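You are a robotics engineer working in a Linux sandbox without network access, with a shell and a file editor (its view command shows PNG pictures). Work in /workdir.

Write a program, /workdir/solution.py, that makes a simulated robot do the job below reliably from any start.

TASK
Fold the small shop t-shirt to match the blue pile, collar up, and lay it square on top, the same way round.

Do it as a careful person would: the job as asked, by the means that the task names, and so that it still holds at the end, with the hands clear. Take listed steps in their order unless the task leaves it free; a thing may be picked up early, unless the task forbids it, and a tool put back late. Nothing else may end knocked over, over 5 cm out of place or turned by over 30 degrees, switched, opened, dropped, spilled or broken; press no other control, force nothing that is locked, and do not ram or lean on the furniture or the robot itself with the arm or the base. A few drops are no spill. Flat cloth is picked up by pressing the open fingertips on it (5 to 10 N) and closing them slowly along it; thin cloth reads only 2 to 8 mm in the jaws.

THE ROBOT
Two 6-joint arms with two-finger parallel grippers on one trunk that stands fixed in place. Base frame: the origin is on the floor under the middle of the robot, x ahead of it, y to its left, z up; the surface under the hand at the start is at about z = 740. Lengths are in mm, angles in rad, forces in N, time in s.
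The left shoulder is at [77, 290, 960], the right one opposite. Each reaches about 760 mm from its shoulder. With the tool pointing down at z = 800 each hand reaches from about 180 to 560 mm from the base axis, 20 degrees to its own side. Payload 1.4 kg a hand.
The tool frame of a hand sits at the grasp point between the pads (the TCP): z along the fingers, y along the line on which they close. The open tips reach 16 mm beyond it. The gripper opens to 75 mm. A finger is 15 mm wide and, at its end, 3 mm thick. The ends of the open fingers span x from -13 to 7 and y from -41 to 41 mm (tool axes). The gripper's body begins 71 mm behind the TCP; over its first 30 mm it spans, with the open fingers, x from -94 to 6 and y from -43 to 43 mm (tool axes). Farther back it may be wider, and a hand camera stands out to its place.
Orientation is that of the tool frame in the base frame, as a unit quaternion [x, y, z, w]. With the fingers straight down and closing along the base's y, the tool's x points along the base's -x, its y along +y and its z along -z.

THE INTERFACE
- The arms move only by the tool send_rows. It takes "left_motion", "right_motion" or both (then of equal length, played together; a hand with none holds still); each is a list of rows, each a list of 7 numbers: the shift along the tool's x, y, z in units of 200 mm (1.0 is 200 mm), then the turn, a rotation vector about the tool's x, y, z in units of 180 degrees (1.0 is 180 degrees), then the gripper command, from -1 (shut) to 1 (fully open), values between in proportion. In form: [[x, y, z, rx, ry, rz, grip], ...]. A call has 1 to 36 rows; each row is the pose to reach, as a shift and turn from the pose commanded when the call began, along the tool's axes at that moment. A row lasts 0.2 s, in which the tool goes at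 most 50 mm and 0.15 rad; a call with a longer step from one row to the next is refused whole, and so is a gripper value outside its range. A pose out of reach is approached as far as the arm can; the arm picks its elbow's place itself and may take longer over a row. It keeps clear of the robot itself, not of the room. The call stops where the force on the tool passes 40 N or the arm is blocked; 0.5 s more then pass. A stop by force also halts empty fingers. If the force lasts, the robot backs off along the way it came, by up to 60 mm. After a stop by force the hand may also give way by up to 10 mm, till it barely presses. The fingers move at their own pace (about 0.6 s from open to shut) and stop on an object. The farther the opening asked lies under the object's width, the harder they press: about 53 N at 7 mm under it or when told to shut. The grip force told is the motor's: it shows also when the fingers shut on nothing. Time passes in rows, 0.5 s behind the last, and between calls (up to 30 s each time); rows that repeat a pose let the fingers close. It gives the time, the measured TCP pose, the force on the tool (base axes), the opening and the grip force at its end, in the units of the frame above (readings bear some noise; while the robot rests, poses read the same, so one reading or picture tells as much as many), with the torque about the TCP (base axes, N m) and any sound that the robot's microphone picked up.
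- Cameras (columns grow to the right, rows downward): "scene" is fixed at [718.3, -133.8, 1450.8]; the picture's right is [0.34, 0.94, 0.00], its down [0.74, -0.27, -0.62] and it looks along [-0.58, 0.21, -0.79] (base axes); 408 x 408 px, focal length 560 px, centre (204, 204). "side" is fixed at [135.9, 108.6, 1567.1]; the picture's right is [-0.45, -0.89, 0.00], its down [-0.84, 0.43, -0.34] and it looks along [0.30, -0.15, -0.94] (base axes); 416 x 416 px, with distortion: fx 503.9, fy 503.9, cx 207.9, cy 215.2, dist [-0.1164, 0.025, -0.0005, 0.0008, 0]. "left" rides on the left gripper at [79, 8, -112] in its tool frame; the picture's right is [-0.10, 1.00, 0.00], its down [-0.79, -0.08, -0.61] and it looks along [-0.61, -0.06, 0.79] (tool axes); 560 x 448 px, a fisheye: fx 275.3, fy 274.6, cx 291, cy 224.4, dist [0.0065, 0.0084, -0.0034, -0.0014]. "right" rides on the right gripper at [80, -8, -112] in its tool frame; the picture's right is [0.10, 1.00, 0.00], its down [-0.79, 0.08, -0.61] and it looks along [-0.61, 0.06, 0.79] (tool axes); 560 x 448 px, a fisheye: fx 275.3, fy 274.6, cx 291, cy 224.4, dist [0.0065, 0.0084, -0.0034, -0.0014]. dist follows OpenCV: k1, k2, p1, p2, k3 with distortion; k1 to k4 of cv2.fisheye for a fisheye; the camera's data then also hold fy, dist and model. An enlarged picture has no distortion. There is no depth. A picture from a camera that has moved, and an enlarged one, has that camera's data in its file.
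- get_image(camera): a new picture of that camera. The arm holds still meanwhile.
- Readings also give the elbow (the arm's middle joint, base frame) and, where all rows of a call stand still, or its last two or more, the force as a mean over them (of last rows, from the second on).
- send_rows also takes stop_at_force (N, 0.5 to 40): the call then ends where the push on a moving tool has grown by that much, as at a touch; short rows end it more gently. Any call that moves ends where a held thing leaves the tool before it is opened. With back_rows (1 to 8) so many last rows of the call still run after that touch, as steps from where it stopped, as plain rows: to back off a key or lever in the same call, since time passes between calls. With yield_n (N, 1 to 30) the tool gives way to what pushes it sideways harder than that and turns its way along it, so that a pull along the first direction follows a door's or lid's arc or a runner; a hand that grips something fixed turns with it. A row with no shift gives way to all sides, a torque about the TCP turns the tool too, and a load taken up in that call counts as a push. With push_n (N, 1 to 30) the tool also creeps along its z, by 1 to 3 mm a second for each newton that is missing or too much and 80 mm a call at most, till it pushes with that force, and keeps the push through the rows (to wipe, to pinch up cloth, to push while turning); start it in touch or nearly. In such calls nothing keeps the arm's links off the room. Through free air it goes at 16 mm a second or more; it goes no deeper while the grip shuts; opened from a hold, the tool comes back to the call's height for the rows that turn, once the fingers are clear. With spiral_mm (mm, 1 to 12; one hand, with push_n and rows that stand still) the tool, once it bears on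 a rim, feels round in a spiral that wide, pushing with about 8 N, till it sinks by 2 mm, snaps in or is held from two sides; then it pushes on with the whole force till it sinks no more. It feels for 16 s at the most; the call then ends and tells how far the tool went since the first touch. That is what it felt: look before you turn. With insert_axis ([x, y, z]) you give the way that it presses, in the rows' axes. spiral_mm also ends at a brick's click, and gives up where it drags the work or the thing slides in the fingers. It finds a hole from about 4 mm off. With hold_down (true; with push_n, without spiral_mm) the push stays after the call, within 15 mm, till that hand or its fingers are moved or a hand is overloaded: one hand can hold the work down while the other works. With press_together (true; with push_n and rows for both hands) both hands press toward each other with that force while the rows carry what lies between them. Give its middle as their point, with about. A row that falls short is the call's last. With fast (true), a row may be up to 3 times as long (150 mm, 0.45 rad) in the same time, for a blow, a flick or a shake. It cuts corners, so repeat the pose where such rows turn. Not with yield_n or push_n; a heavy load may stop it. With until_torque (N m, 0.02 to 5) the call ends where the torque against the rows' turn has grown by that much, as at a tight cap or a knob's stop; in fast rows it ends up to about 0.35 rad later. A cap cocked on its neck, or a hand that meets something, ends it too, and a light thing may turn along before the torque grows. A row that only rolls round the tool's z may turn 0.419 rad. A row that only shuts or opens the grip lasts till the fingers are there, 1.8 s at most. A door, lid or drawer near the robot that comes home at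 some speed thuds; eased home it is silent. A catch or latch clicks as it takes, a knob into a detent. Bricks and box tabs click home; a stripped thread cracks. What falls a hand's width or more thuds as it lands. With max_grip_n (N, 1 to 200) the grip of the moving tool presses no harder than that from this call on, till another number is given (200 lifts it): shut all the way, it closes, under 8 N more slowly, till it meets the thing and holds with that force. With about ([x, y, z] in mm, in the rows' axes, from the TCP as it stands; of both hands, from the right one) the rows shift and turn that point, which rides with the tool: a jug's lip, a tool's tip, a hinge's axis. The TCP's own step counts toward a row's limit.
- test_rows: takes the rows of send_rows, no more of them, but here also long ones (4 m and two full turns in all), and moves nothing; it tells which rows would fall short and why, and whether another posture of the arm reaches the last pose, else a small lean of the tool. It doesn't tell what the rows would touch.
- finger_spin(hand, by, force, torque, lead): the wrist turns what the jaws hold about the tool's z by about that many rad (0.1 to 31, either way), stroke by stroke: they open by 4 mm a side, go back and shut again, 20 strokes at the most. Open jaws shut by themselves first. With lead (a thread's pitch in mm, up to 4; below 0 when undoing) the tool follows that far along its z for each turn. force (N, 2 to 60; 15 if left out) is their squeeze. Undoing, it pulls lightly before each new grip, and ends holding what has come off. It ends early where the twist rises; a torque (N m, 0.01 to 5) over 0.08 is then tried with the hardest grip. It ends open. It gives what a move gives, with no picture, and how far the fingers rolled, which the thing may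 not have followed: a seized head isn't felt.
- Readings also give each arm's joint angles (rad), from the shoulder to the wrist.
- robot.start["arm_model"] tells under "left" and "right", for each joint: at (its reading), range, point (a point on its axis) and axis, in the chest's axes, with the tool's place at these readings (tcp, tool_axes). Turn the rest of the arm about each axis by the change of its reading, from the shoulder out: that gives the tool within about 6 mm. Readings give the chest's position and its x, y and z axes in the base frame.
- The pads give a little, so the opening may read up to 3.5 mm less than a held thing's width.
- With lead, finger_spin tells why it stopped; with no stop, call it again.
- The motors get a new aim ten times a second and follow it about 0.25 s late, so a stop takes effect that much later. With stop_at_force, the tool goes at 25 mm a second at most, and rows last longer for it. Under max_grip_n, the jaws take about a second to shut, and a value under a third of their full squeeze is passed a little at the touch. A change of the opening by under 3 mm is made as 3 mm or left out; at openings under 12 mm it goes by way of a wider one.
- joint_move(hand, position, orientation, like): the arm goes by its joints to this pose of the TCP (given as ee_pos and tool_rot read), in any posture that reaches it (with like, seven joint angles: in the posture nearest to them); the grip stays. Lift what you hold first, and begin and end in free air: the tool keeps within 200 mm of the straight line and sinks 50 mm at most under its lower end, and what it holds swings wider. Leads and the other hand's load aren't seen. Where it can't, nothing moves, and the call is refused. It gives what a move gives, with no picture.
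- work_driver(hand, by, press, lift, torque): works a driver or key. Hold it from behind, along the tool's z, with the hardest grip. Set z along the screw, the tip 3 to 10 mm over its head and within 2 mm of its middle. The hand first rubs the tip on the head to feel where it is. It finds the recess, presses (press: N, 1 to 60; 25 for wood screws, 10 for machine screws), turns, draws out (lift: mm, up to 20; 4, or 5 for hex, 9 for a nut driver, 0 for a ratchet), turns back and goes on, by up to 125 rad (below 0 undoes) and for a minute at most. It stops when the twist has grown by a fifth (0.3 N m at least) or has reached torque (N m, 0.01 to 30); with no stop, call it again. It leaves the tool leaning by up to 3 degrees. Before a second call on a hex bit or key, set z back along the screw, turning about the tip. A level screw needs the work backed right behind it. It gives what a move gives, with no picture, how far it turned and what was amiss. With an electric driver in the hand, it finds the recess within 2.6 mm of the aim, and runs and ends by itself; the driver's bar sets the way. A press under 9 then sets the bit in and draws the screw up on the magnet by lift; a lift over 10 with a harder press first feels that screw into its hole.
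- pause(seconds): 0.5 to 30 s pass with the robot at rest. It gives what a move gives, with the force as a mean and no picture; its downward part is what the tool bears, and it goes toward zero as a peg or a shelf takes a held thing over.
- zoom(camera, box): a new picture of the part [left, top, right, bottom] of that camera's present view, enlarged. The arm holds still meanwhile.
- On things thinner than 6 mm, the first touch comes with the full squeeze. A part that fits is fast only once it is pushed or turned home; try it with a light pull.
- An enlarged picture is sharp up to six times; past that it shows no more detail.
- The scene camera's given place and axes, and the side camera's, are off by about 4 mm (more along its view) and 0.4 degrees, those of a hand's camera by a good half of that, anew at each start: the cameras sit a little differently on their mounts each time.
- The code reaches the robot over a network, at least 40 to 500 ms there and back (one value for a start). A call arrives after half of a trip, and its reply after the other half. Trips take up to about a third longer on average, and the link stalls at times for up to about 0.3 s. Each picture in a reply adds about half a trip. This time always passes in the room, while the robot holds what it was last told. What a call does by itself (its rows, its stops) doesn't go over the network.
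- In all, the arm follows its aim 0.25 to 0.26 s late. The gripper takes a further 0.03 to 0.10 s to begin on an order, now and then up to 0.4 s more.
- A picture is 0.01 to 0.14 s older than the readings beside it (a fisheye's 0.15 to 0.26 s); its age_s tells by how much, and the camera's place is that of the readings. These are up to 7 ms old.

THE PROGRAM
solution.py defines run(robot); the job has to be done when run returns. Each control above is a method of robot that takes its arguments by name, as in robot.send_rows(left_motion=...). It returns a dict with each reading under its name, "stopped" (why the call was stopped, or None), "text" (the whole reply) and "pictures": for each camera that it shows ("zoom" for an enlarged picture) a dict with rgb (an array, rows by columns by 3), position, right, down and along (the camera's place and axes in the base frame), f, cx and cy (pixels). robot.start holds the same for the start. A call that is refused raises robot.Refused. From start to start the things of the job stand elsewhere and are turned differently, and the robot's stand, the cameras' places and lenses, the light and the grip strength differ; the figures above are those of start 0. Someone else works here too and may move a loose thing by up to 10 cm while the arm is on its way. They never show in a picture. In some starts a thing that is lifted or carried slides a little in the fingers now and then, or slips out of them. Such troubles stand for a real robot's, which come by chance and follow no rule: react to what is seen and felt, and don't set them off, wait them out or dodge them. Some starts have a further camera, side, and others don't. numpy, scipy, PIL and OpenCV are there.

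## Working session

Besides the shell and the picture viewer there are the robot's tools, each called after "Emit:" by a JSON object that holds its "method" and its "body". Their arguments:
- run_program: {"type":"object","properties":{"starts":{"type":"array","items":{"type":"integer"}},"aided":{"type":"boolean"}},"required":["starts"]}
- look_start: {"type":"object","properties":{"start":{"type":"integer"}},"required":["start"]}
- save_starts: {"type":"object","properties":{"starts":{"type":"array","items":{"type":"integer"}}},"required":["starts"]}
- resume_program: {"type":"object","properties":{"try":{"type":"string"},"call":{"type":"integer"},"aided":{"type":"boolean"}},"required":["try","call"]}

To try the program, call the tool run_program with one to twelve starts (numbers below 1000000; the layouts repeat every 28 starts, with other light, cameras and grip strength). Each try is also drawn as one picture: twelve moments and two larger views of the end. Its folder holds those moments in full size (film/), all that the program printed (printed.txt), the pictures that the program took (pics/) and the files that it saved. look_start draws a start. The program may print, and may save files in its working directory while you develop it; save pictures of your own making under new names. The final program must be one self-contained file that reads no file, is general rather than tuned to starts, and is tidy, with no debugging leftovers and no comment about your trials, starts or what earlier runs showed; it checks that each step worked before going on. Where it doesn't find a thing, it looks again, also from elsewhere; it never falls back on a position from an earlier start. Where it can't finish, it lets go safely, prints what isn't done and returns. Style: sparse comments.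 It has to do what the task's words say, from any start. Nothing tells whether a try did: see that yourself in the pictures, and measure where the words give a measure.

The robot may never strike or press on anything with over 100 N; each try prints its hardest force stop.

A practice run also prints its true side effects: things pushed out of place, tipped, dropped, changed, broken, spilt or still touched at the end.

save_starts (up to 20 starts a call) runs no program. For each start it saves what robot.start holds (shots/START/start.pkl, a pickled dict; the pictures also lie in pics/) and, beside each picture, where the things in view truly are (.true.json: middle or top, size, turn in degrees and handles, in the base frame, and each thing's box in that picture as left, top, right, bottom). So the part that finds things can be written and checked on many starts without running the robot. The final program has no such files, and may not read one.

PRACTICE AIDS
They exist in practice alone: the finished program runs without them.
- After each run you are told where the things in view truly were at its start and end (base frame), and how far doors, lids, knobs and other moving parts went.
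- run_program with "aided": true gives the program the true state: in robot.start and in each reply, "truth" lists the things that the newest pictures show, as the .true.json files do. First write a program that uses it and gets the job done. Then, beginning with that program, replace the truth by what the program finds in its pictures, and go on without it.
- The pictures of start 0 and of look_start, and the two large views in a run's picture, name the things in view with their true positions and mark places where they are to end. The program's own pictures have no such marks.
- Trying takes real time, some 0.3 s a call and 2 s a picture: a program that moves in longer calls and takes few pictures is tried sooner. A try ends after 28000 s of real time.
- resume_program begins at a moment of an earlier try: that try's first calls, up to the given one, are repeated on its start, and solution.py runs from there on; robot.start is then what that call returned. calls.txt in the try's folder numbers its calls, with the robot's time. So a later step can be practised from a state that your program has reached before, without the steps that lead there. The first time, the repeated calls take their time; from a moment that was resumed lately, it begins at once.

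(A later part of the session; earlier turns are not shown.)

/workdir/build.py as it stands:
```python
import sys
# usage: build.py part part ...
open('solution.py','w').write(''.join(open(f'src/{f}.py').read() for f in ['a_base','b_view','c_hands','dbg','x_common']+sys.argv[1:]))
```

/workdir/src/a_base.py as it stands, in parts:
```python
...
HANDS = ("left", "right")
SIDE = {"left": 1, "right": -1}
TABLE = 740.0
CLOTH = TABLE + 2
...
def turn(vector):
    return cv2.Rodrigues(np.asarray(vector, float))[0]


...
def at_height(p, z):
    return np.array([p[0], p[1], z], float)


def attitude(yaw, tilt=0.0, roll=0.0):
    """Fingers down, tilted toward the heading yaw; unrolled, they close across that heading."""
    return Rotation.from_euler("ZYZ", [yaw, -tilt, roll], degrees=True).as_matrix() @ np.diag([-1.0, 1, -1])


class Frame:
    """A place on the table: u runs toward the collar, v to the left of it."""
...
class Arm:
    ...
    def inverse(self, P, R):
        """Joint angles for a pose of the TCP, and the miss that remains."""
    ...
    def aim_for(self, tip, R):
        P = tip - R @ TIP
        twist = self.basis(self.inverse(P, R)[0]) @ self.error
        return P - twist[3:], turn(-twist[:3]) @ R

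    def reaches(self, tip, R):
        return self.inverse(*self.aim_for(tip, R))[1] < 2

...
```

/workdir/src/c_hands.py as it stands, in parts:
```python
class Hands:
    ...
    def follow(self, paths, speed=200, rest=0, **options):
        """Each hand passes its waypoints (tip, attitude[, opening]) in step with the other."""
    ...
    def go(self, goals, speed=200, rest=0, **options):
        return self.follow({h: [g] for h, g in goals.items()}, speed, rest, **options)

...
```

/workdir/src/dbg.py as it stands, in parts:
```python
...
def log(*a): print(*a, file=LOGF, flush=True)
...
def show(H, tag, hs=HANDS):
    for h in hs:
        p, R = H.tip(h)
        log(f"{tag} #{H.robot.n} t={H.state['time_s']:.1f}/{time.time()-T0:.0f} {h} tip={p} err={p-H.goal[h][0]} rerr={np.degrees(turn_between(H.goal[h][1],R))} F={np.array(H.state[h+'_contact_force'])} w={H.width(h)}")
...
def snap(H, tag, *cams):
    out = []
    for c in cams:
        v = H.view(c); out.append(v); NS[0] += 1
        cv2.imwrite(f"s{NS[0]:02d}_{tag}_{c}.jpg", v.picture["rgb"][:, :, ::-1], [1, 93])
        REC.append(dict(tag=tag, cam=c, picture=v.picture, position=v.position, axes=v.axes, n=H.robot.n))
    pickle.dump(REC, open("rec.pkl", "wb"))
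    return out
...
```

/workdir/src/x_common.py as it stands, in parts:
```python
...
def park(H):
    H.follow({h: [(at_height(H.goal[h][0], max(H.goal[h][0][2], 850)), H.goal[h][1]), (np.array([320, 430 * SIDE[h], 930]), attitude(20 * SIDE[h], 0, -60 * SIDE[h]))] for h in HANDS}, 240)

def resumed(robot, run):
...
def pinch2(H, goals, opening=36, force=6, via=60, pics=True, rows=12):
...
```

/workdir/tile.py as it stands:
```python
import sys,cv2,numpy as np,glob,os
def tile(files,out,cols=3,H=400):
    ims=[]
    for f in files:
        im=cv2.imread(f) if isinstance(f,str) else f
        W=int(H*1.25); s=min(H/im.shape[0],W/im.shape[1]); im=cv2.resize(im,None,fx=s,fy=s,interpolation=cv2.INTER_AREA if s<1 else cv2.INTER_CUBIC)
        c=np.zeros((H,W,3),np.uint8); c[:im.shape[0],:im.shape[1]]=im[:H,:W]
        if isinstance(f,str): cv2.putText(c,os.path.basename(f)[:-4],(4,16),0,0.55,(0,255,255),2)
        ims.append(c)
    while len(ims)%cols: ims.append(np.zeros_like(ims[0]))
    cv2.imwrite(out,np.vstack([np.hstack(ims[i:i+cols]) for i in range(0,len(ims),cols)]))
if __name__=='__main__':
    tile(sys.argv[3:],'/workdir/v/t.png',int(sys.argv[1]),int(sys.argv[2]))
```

View /workdir/v/t.png

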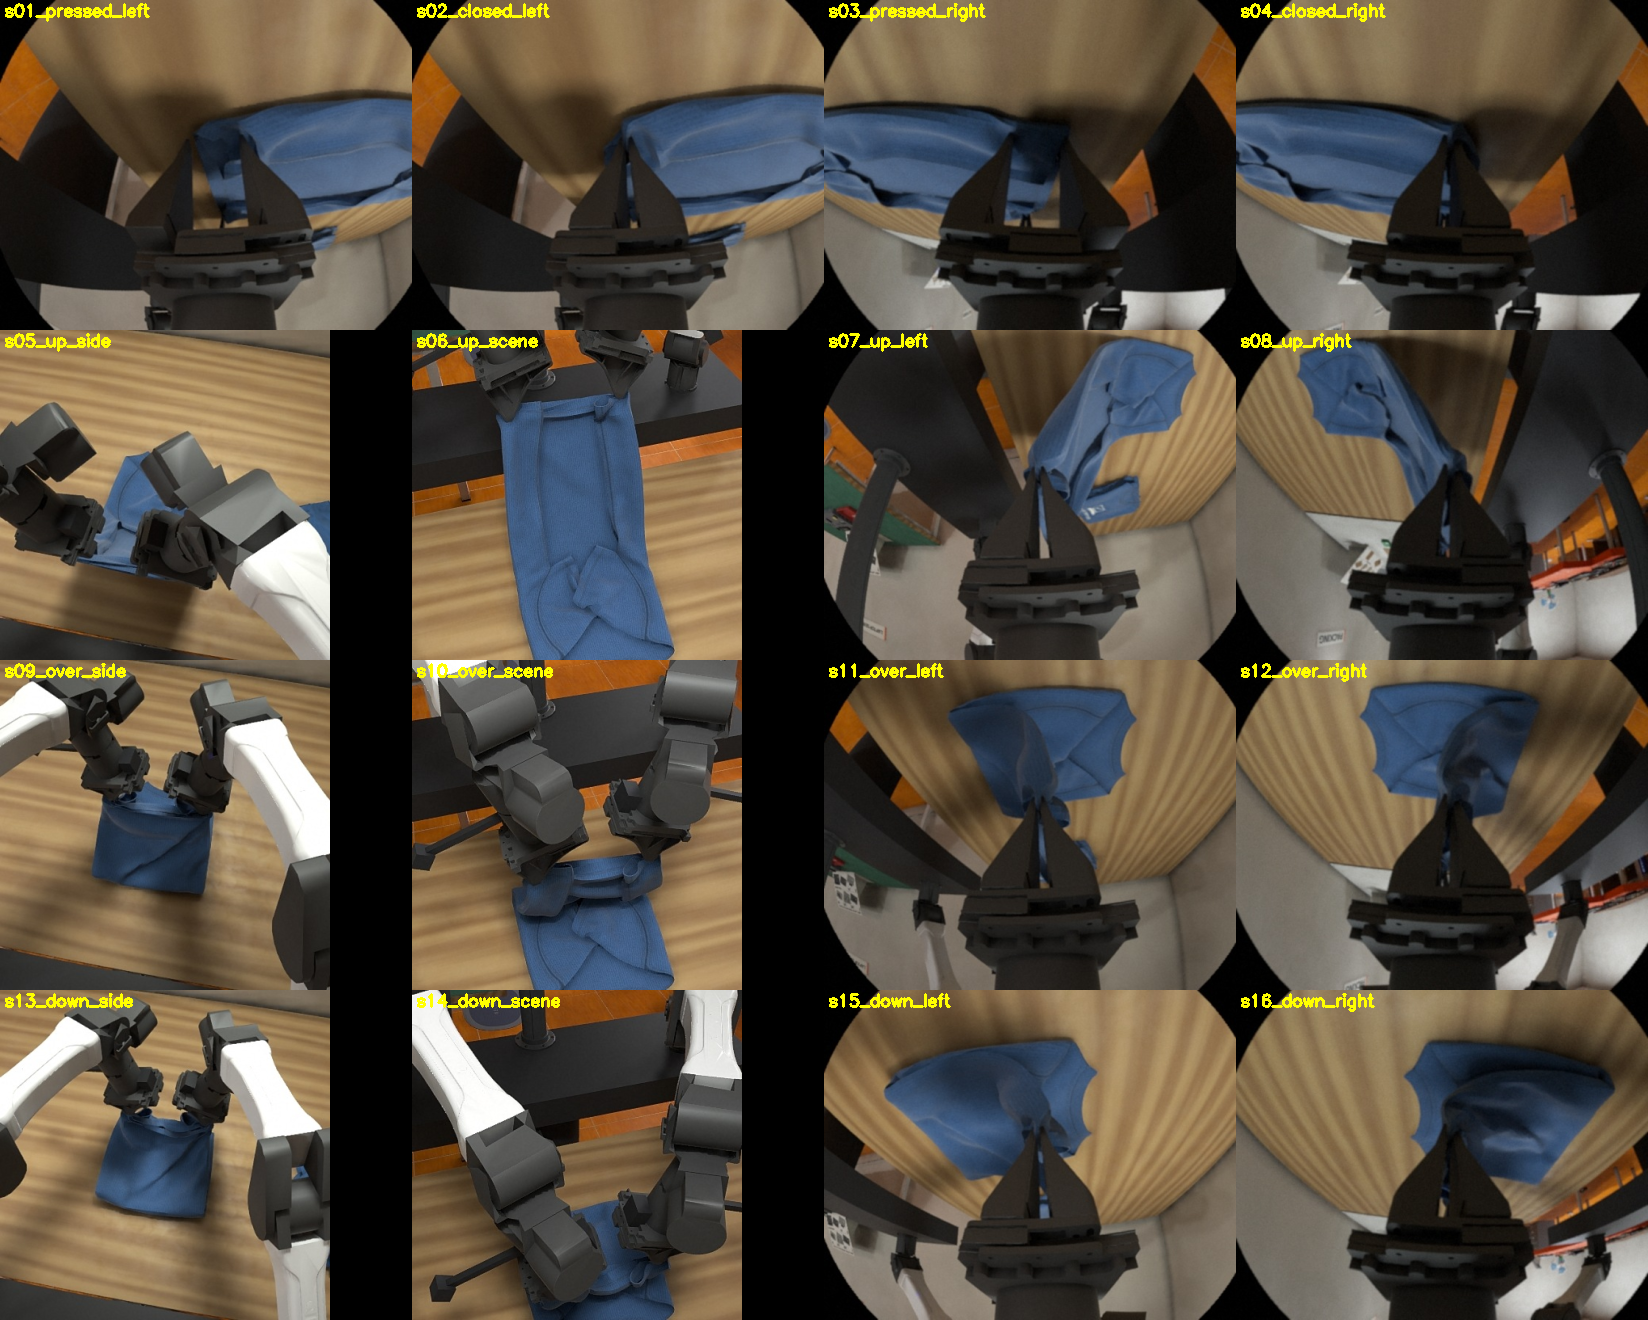

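```bash
cd /workdir; tail -14 runs/010_start253/calls.txt; cat > src/e6.py <<'E'

def run(robot):
    H, S = resumed(robot, "009_start253"); A = S.angle
    log(robot.start["text"])
    for h in HANDS: H.opening[h] = 0
    def att(h, fwd): return turn(np.radians(fwd) * np.array([0, -1, 0])) @ attitude(A - 90 * SIDE[h], 22)
    def both(pts, speed=120):
        H.follow({h: [(S(u, v * SIDE[h] - 8, TABLE + z), att(h, f), w) for u, v, z, f, w in pts] for h in HANDS}, speed, rest=1); show(H, "moved")
    both([(300, 80, 100, 10, 0), (335, 80, 50, 15, 0), (340, 80, 25, 15, 0)])
    snap(H, "down", "side", *HANDS)
    both([(340, 80, 25, 15, 40), (365, 80, 30, 20, 40), (365, 100, 100, 25, 40)])
    snap(H, "open", "side", *HANDS)
    park(H)
    snap(H, "packet", "side", "scene", *HANDS)
E
python3 build.py e6
```

```text
81 109.0 s get_image
82 109.0 s get_image
83 109.2 s get_image
84 109.3 s get_image
85 112.5 s send_rows
86 112.6 s get_image
87 112.7 s get_image
88 112.8 s get_image
89 112.9 s get_image
90 114.8 s send_rows
91 114.9 s get_image
92 115.0 s get_image
93 115.1 s get_image
94 115.2 s get_image
```

Emit:
{"method": "resume_program", "body": {"try": "010_start253", "call": 90, "aided": true}}

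```text
start 253: the program ran to its end; ended at 124 s after 13 calls; force stops 0; side effects: none; picture: runs/011_start253/film.png
truly, at the start (base frame, mm): small shop t-shirt middle [505.0, -23.0, 742.0], its own corners (two of the hem, then the upper outer ends) [[236.0, -192.0, 742.0], [255.0, 172.0, 743.0], [646.0, 244.0, 743.0], [617.0, -304.0, 743.0]], the middle of its top edge [729.0, -35.0, 742.0], 100% lying open; folded blue t-shirt middle [424.0, -450.0, 771.0], turned -70.0 degrees; folded blue t-shirt middle [433.0, -438.0, 750.0], turned -73.0 degrees
truly, at the end (base frame, mm): small shop t-shirt middle [469.0, -28.0, 751.0], its own corners (two of the hem, then the upper outer ends) [[632.0, -79.0, 743.0], [597.0, 16.0, 742.0], [458.0, -50.0, 750.0], [458.0, -14.0, 757.0]], the middle of its top edge [574.0, -32.0, 742.0], 30% lying open; folded blue t-shirt middle [424.0, -450.0, 771.0], turned -70.0 degrees; folded blue t-shirt middle [433.0, -438.0, 750.0], turned -73.0 degrees; red pack middle [463.0, 770.0, 751.0], turned 0.0 degrees
```

```bash
cd /workdir; cat runs/011_start253/log.txt; python3 tile.py 4 330 runs/011_start253/s*.jpg
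```

```text
time_s: 114.8
left_ee_pos: [530.2, 50.9, 851.5]
left_tool_rot: [0.735, 0.652, -0.143, 0.121]
left_contact_force: [-3.2, 0.6, 0.5]
left_torque: [0.05, -0.06, 0.05]
left_width: 3.1
left_finger_force: 36.5
left_joint angles: [0.45, 1.264, 0.0, 0.325, 1.435, 1.213, -1.22]
left_elbow: [305.1, 182.2, 1039.8]
left hand out of reach, approached as far as the arm can: row 6 (row 6: the arm can't take that pose from this posture; short by 20.0 mm and 0.0 rad)
right_ee_pos: [537.4, -103.4, 850.3]
right_tool_rot: [0.698, -0.687, -0.1, -0.173]
right_contact_force: [-8.0, -3.2, -1.8]
right_torque: [-0.08, 0.01, -0.02]
right_width: 3.7
right_finger_force: 33.3
right_joint angles: [0.361, 0.883, 0.0, 1.072, 0.946, 1.244, -1.185]
right_elbow: [269.0, -221.0, 1128.1]
left joints allow a turn about the tool's z of: [0.698, 0.0]
right joints allow a turn about the tool's z of: [3.316, -0.698]
chest position: [0.1, -0.1, 960.0]
chest axes: [[1.0, 0.0, 0.0], [0.0, 1.0, 0.0], [0.0, 0.0, 1.0]]
moved #1 t=117.1/113 left tip=[571.5  43.4 763.8] err=[-12.4  -1.3  -1.2] rerr=[-0.4  2.3 -0.7] F=[-9.   3.4  2.5] w=3.1
moved #1 t=117.1/113 right tip=[ 570.5 -111.   763.1] err=[-4.5  4.1 -1.9] rerr=[1.7 1.5 0.7] F=[-7.4 -1.   1.3] w=3.7
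moved #5 t=120.7/134 left tip=[603.8  62.7 817.4] err=[ -6.1  -0.6 -22.6] rerr=[-0.1  2.9 -0.7] F=[ 7.7 -3.2 -0.5] w=40.0
moved #5 t=120.7/134 right tip=[ 605.  -131.9  823.2] err=[  6.1   4.6 -16.8] rerr=[1.5 0.9 0.3] F=[5.2 1.8 0.2] w=39.6
```

View /workdir/v/t.png

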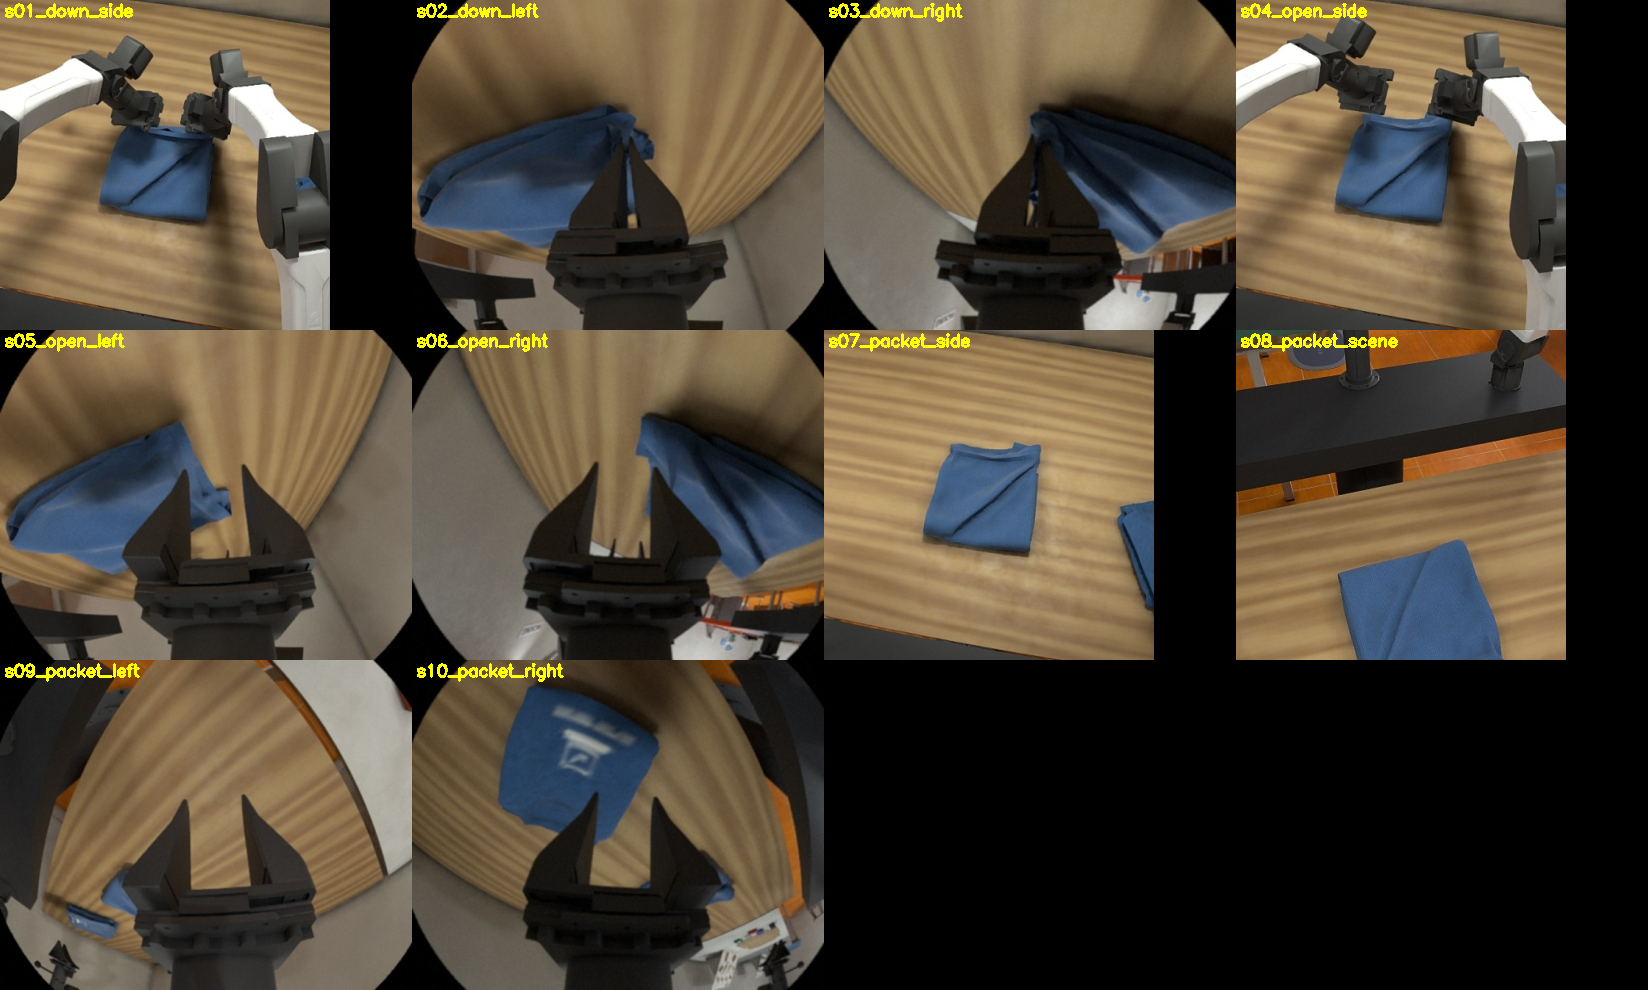

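```bash
cd /workdir; tail -6 runs/011_start253/calls.txt; python3 ov.py 2 600 752 250,700,-600,200 011_start253:7,10
```

```text
98 121.0 s get_image
99 123.9 s send_rows
100 124.0 s get_image
101 124.1 s get_image
102 124.2 s get_image
103 124.3 s get_image
```

View /workdir/v/t.png

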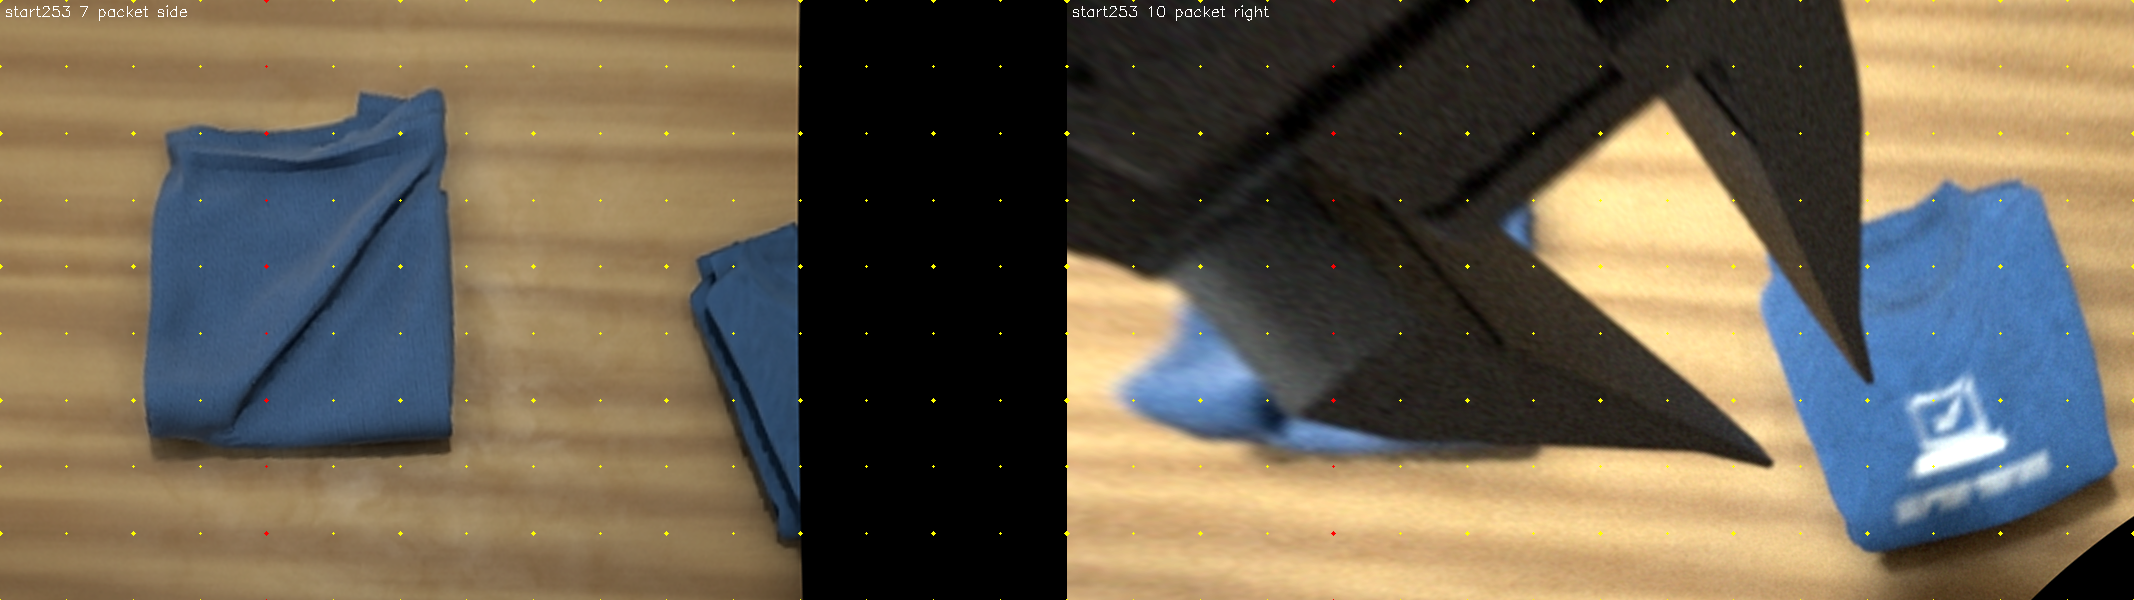

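```bash
cd /workdir; cat >> src/x_common.py <<'E'

def drape_path(edge, d, z0, L, n=8, end=12):
    """The low end of a hanging sheet of length L lands at edge; the hand moves along d."""
    return [at_height(edge + d * s, z0 + h) for s, h in L]
E
cat > src/e7.py <<'E'

def run(robot):
    H, S = resumed(robot, "009_start253"); h = "right"
    a = np.array([485, 70, CLOTH]); R = attitude(0, 25)
    R = turn([np.radians(10), 0, 0]) @ R
    log(H.arms[h].reaches(a, R))
    H.go({"left": (np.array([300, 330, 900]), attitude(-50, 30), 75)}, 240)
    pinch2(H, {h: (a, R)}, opening=50, via=90)
    def mv(pts, speed=120):
        log([H.arms[h].reaches(np.array(p, float), r) for p, r in pts])
        H.follow({h: [(np.array(p, float), r) for p, r in pts]}, speed, rest=1); show(H, "moved", [h])
    mv([((485, 55, 800), R), ((480, 20, 860), R)])
    snap(H, "half", "side", "scene", "left")
    R2 = attitude(0, 25)
    mv([((470, -40, 930), R2), ((460, -100, 1020), R2)])
    snap(H, "hang", "side", "scene", "left", "right")
    P = Frame((424, -450), 20); R3 = attitude(20, 20)
    mv([(P(0, 200, 1040), R3), (P(0, 112, 1040), R3), (P(0, 110, 1000), R3)])
    snap(H, "over", "side", "left", "right")
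    mv([(P(0, 70, 970), R3), (P(0, 20, 925), R3)], 80)
    snap(H, "lay", "side", "left", "right")
    mv([(P(0, -40, 865), R3), (P(0, -80, 815), R3), (P(0, -90, 800), R3)], 80)
    snap(H, "laid", "side", "left", "right")
    H.follow({h: [(P(0, -90, 800), R3, 50), (P(0, -115, 805), R3, 50), (P(0, -125, 880), R3, 50)]}, 100)
    park(H)
    H.go({h: (P(-40, 0, 940), attitude(20, 0), 75)}, 200, rest=1)
    snap(H, "end", "side", "right")
E
python3 build.py e7
```

```text
(no output)
```

Emit:
{"method": "resume_program", "body": {"try": "011_start253", "call": 99, "aided": true}}

```text
start 253: the program ran to its end; ended at 159 s after 34 calls; force stops 0; side effects: none; picture: runs/012_start253/film.png
truly, at the start (base frame, mm): small shop t-shirt middle [505.0, -23.0, 742.0], its own corners (two of the hem, then the upper outer ends) [[236.0, -192.0, 742.0], [255.0, 172.0, 743.0], [646.0, 244.0, 743.0], [617.0, -304.0, 743.0]], the middle of its top edge [729.0, -35.0, 742.0], 100% lying open; folded blue t-shirt middle [424.0, -450.0, 771.0], turned -70.0 degrees; folded blue t-shirt middle [433.0, -438.0, 750.0], turned -73.0 degrees
truly, at the end (base frame, mm): small shop t-shirt middle [395.0, -353.0, 779.0], its own corners (two of the hem, then the upper outer ends) [[442.0, -273.0, 750.0], [516.0, -433.0, 794.0], [370.0, -291.0, 749.0], [389.0, -264.0, 750.0]], the middle of its top edge [390.0, -187.0, 752.0], 27% lying open; folded blue t-shirt middle [424.0, -450.0, 771.0], turned -70.0 degrees; folded blue t-shirt middle [433.0, -438.0, 750.0], turned -73.0 degrees; red pack middle [463.0, 770.0, 751.0], turned 0.0 degrees
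```

```bash
cd /workdir; cat runs/012_start253/log.txt; python3 tile.py 5 300 runs/012_start253/s*.jpg
```

```text
True
hover #4 t=130.7/76 right tip=[489.9  70.8 757.2] err=[ 4.9  0.8 -0.8] rerr=[-0.4 -0.3 -0.1] F=[-1.9 -3.2  0.9] w=48.6
pressed #5 t=133.7/95 right tip=[490.5  71.2 751.6] err=[ 5.5  1.2 -6.4] rerr=[-0.6 -0.6 -0.2] F=[-2.6 -3.3  7.9] w=48.8
closed #7 t=136.8/121 right tip=[496.   73.5 748.5] err=[11.   3.5 -9.5] rerr=[-0.2 -1.9 -0.4] F=[-1.8 -1.4  7.3] w=2.9
[np.True_, np.True_]
moved #9 t=138.9/137 right tip=[482.5  22.2 833.4] err=[  2.5   2.2 -26.6] rerr=[-1.1 -0.3 -0.3] F=[ 4.4  3.9 -0.1] w=2.9
[np.True_, np.True_]
moved #13 t=142.0/159 right tip=[459.8 -96.4 988.2] err=[ -0.2   3.6 -31.8] rerr=[-1.5  1.2 -0.7] F=[-0.1  0.2 -3.6] w=2.9
[np.True_, np.True_, np.True_]
moved #18 t=146.2/186 right tip=[ 379.5 -343.1  990.3] err=[-6.9  3.5 -9.7] rerr=[-0.9  0.6 -1.1] F=[1.3 0.7 1.4] w=2.9
[np.True_, np.True_]
moved #22 t=149.2/205 right tip=[ 409.  -428.4  916.1] err=[-8.1  2.8 -8.9] rerr=[-1.1  0.4 -1.1] F=[-1.5  2.2  0.6] w=2.9
[np.True_, np.True_, np.True_]
moved #26 t=152.9/232 right tip=[ 441.4 -521.6  793.9] err=[-13.4  13.   -6.1] rerr=[ 1.6  1.5 -0.9] F=[-4.9  5.   2.6] w=2.9
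```

View /workdir/v/t.png

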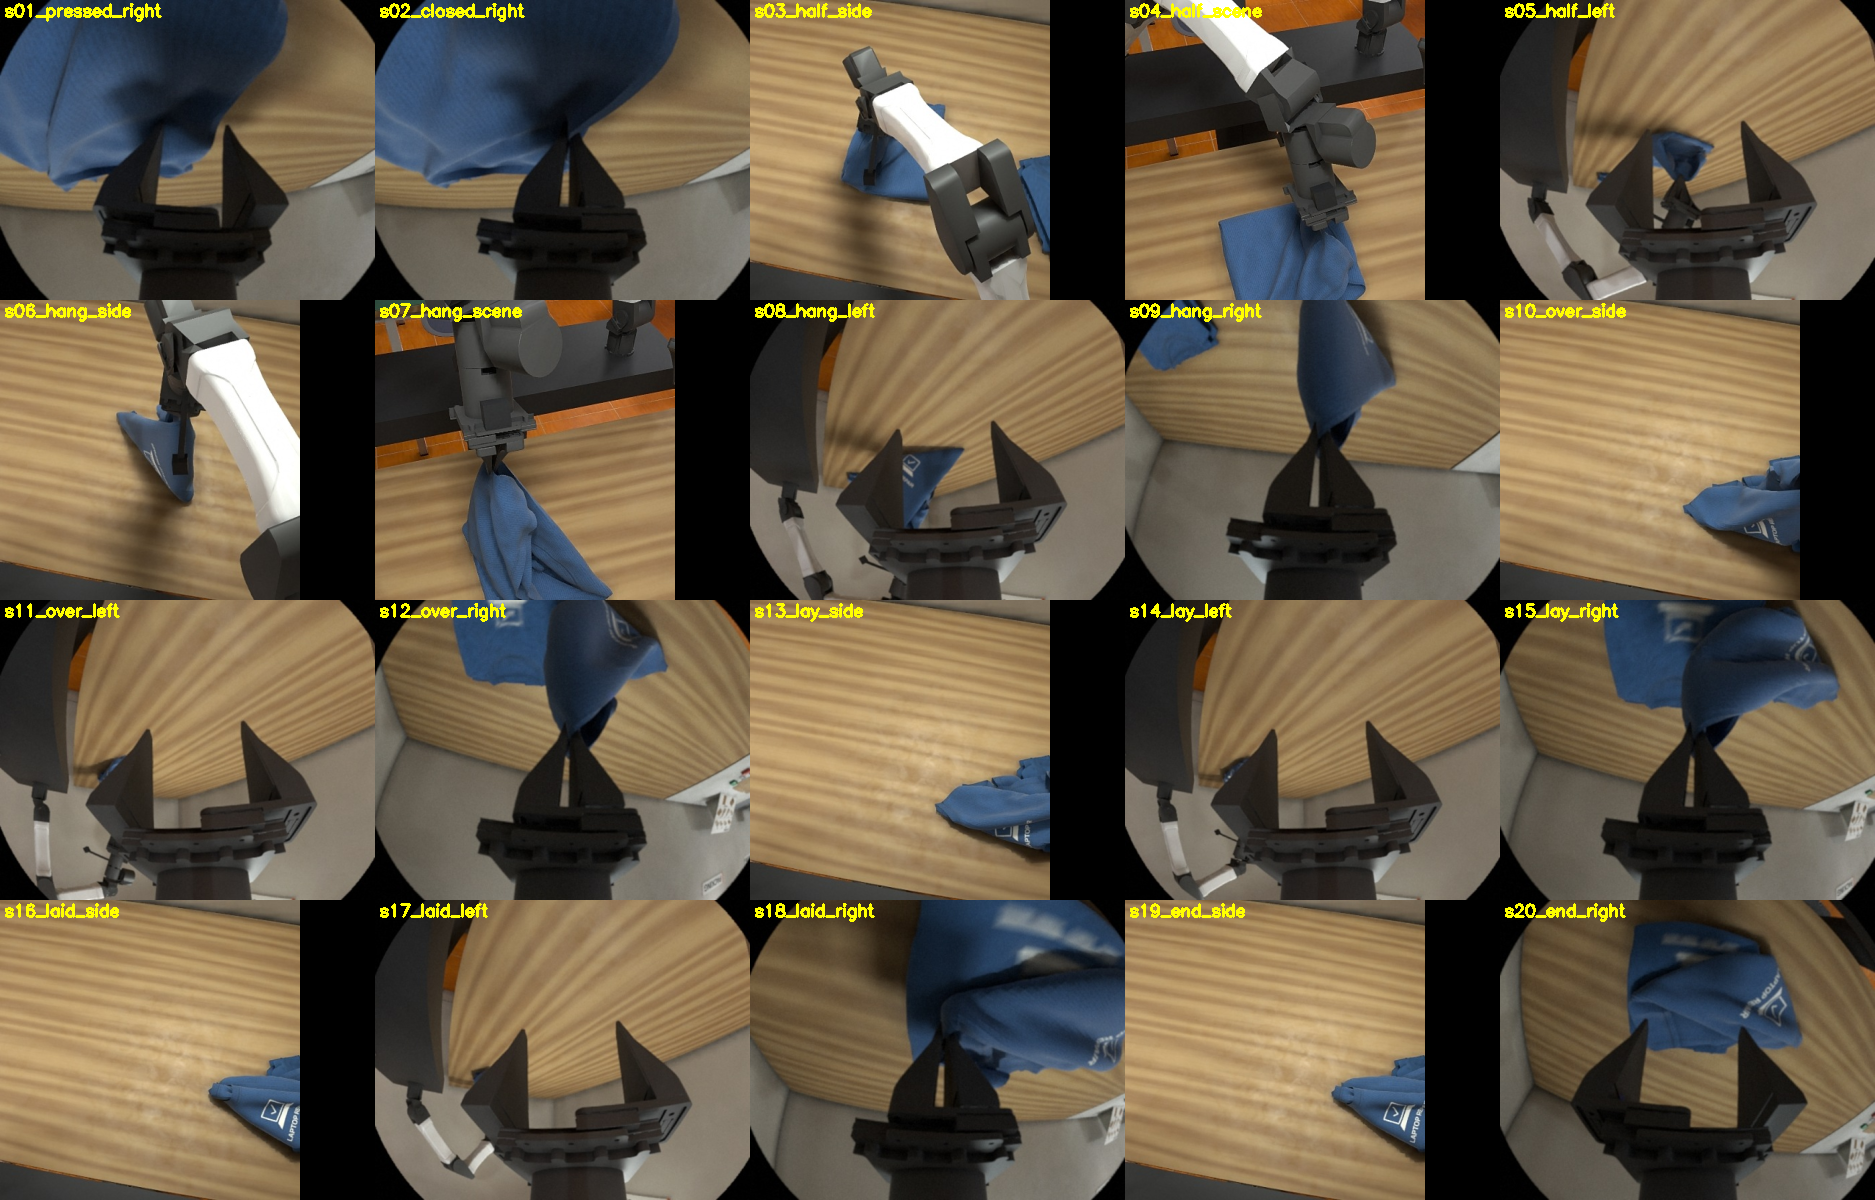

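```bash
cd /workdir; cat stiff.py | head -40; cat > src/e8.py <<'E'

def run(robot):
    H, S = resumed(robot, "009_start253"); h = "right"; arm = H.arms[h]
    P = Frame((424, -450), 20)
    for sg in (1, -1):
        log(sg, arm.inverse(*arm.aim_for(np.array([380, -25, 760.]), attitude(0, 40, 90 * sg))), arm.inverse(*arm.aim_for(P(-100, 0, 800), attitude(20, 40, -90 * sg))))
    sg = min((1, -1), key=lambda sg: abs(arm.inverse(*arm.aim_for(np.array([380, -25, 760.]), attitude(0, 40, 90 * sg)))[0][5]))
    R = attitude(0, 40, 90 * sg); W = 44
    def mv(pts, speed=120):
        log([bool(arm.reaches(np.array(p[0], float), p[1])) for p in pts])
        H.follow({h: [(np.array(p[0], float), *p[1:]) for p in pts]}, speed, rest=1); show(H, "moved", [h])
    H.go({"left": (np.array([330, 330, 900]), attitude(-70, 60), 75)}, 240)
    mv([((360, -200, 900), attitude(0, 30, 45 * sg), W), ((365, -25, 860), R, W), ((372, -25, 770), R, W)], 200)
    snap(H, "hover", h)
    mv([((372, -25, 745), R, W), ((372, -25, 735), R, W)])
    snap(H, "down", h, "left")
    mv([((425, -25, 735), R, W)], 50)
    snap(H, "under", h, "left")
    mv([((425, -25, 735), R, 20), ((425, -25, 735), R, 0), ((425, -25, 735), R, 0)], 50)
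    snap(H, "closed", h, "left")
    mv([((420, -25, 800), R), ((420, -25, 860), attitude(0, 25, 90 * sg))])
    snap(H, "half", "side", "scene", "left")
    mv([((420, -25, 1030), attitude(0, 25, 90 * sg))])
    snap(H, "hang", "side", "scene", "left", "right")
    mv([((420, -200, 1060), attitude(0, 25, 0)), (P(60, 0, 1060), attitude(10, 35, -90 * sg)), (P(112, 0, 1030), attitude(10, 45, -90 * sg))])
    snap(H, "over", "side", "left", "right")
    R3 = attitude(20, 35, -90 * sg)
    mv([(P(105, 0, 990), attitude(10, 45, -90 * sg)), (P(40, 0, 950), R3)], 80)
    snap(H, "lay", "side", "right")
    mv([(P(-30, 0, 880), R3), (P(-80, 0, 820), R3), (P(-90, 0, 800), R3)], 80)
    snap(H, "laid", "side", "right")
    mv([(P(-90, 0, 800), R3, 30), (P(-140, 0, 800), R3, 30), (P(-150, 0, 880), attitude(20, 20, -90 * sg), 50)], 100)
    H.go({h: (P(-40, 0, 940), attitude(20, 0), 75)}, 200, rest=1)
    snap(H, "end", "side", "right")
E
python3 build.py e8
```

```text
import pickle,numpy as np,kin
from lib0 import *
np.set_printoptions(precision=3,suppress=True,linewidth=170)
poses=[((300,200,990),(-10,0,0)),((330,100,990),(-30,10,30)),((400,100,960),(-20,0,20)),((450,200,1000),(-10,20,-30)),((300,60,950),(-40,0,-30)),((480,60,920),(-30,10,80)),
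       ((540,100,900),(-20,20,20)),((280,150,800),(0,0,0)),((600,200,800),(-10,30,0)),((580,-20,810),(-30,45,0)),((300,-100,820),(-55,10,55)),((420,250,980),(-5,10,-80)),((300,200,990),(-10,0,0))]
def jac(h,q0):
    P,Q=kin.fk(h,q0); J=[]
    for i in (0,1,3,4,5,6):
        q=q0.copy(); q[i]+=1e-4; P2,Q2=kin.fk(h,q); J.append(np.r_[(P2-P)/1000,Rot.from_matrix(Q2@Q.T).as_rotvec()]/1e-4)
    return np.array(J).T
for s in (1,4,7):
    L=pickle.load(open(f'runs/007_start{s}/log.pkl','rb'))
    for h,sg in (('left',1),('right',-1)):
        ks=[k-1 for k,r in enumerate(L) if h in r['pictures']]; DQ=[];TA=[];Js=[]
        for k,(p,o) in zip(ks,poses):
            r=L[k]; J=jac(h,np.array(r[h+'_joint angles']))
            e=np.r_[(np.array(r[h+'_ee_pos'])-[p[0],sg*p[1],p[2]])/1000,(Rot.from_quat(r[h+'_tool_rot'])*Rot.from_matrix(ori(sg*o[0],o[1],sg*o[2])).inv()).as_rotvec()]
            DQ.append(np.linalg.solve(J,e)); TA.append(J.T@np.r_[r[h+'_contact_force'],r[h+'_torque']]); Js.append(J)
        DQ=np.array(DQ);TA=np.array(TA)
        c=np.array([np.polyfit(TA[:,j],DQ[:,j],1) for j in range(6)])
        res=DQ-TA*c[:,0]-c[:,1]
        print(s,h,'kp',(1/c[:,0]).round(),'off',c[:,1],'res',res.std(0),'dq',DQ.std(0),'mm',np.std([J[:3]@r*1000 for J,r in zip(Js,res)],0).round(1))
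print(np.c_[DQ,TA])
```

Emit:
{"method": "resume_program", "body": {"try": "011_start253", "call": 99, "aided": true}}

```text
start 253: the program ran to its end; ended at 165 s after 35 calls; force stops 3, the hardest at 40 N; side effects: none; picture: runs/013_start253/film.png
truly, at the start (base frame, mm): small shop t-shirt middle [505.0, -23.0, 742.0], its own corners (two of the hem, then the upper outer ends) [[236.0, -192.0, 742.0], [255.0, 172.0, 743.0], [646.0, 244.0, 743.0], [617.0, -304.0, 743.0]], the middle of its top edge [729.0, -35.0, 742.0], 100% lying open; folded blue t-shirt middle [424.0, -450.0, 771.0], turned -70.0 degrees; folded blue t-shirt middle [433.0, -438.0, 750.0], turned -73.0 degrees
truly, at the end (base frame, mm): small shop t-shirt middle [421.0, -449.0, 803.0], its own corners (two of the hem, then the upper outer ends) [[494.0, -397.0, 783.0], [454.0, -438.0, 783.0], [388.0, -440.0, 805.0], [406.0, -467.0, 807.0]], the middle of its top edge [504.0, -383.0, 845.0], 21% lying open; folded blue t-shirt middle [424.0, -450.0, 771.0], turned -70.0 degrees; folded blue t-shirt middle [433.0, -438.0, 750.0], turned -73.0 degrees
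```

```bash
cd /workdir; cat runs/013_start253/log.txt; python3 tile.py 5 300 runs/013_start253/s*.jpg
```

```text
1 (array([ 1. ,  0.7,  2.1, -0.1,  2.1, -0.7]), np.float64(0.12756765829608802)) (array([-1. ,  0.4,  2.2,  0.2,  0.9,  0.2]), np.float64(0.05531937951411192))
-1 (array([ 0.9,  0.5,  2.4, -0.3,  2.1,  2. ]), np.float64(48.6984782409547)) (array([-0.9,  0.2,  2.6, -0. ,  0.9, -2. ]), np.float64(154.85552526950332))
[True, True, True]
moved #2 t=130.3/9 right tip=[366.7 -27.3 776.7] err=[-5.3 -2.3  6.7] rerr=[-0.1  0.9  0.1] F=[-0.8  0.   2.5] w=42.7
[True, True]
  !! 4 stopped in row 4 (right hand): the force on the tool passed its limit at 40 N (the readings are from after the stop); the commanded pose is now the measured one
  >> 4 ['stops so far: 1, the hardest at 40 N']
moved #4 t=131.7/14 right tip=[366.9 -26.8 757.4] err=[-5.1 -1.8 22.4] rerr=[-0.4  0.8  0.3] F=[-0.8  0.7  1.9] w=42.7
[True]
  !! 7 stopped in row 7 (right hand): the force on the tool passed its limit at 40 N (the readings are from after the stop); the commanded pose is now the measured one
  >> 7 ['stops so far: 2, the hardest at 40 N']
moved #7 t=133.8/25 right tip=[391.6 -20.9 756.9] err=[-33.4   4.1  21.9] rerr=[-1.4  0.5  1.2] F=[0.8 3.1 1.9] w=42.7
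[True, True, True]
  !! 10 stopped in row 5 (right hand): the force on the tool passed its limit at 40 N (the readings are from after the stop); the commanded pose is now the measured one
  >> 10 ['stops so far: 3, the hardest at 40 N']
moved #10 t=135.5/39 right tip=[401.5 -28.7 750.4] err=[-23.5  -3.7  15.4] rerr=[-1.6  0.3  0.1] F=[1.5 1.7 0.3] w=19.8
[True, True]
  >> 13 ['stops so far: 3, the hardest at 40 N']
moved #13 t=137.9/61 right tip=[417.  -27.7 846.1] err=[ -3.   -2.7 -13.9] rerr=[-0.9 -0.2  0.1] F=[ 0.  -0.2 -2.8] w=6.4
[True]
  >> 17 ['stops so far: 3, the hardest at 40 N']
moved #17 t=140.6/86 right tip=[ 418.   -26.7 1028.5] err=[-2.  -1.7 -1.5] rerr=[ 0.4 -0.7  0.4] F=[-3.5 -4.2 -3.7] w=6.4
[True, True, True]
  >> 22 ['stops so far: 3, the hardest at 40 N']
moved #22 t=147.4/146 right tip=[ 524.2 -418.9 1034.1] err=[-5.1 -7.2  4.1] rerr=[-1.2  0.5 -0.2] F=[-0.7 -0.6  1.6] w=5.5
[True, True]
  >> 26 ['stops so far: 3, the hardest at 40 N']
moved #26 t=150.2/171 right tip=[ 461.2 -440.   953. ] err=[-0.4 -3.7  3. ] rerr=[-0.9 -0.8 -0.4] F=[-1.8  2.6 -1. ] w=5.5
[True, True, True]
  >> 29 ['stops so far: 3, the hardest at 40 N']
moved #29 t=154.2/207 right tip=[ 342.9 -483.6  806.3] err=[ 3.4 -2.8  6.3] rerr=[-0.5 -0.4  0. ] F=[1.1 0.9 2.6] w=5.5
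[True, True, True]
  >> 32 ['stops so far: 3, the hardest at 40 N']
moved #32 t=161.8/255 right tip=[ 280.9 -498.8  872.2] err=[-2.1  2.5 -7.8] rerr=[ 1.3 -0.6 -0.1] F=[-0.9 -0.9 -1.9] w=50.4
  >> 33 ['stops so far: 3, the hardest at 40 N']
```

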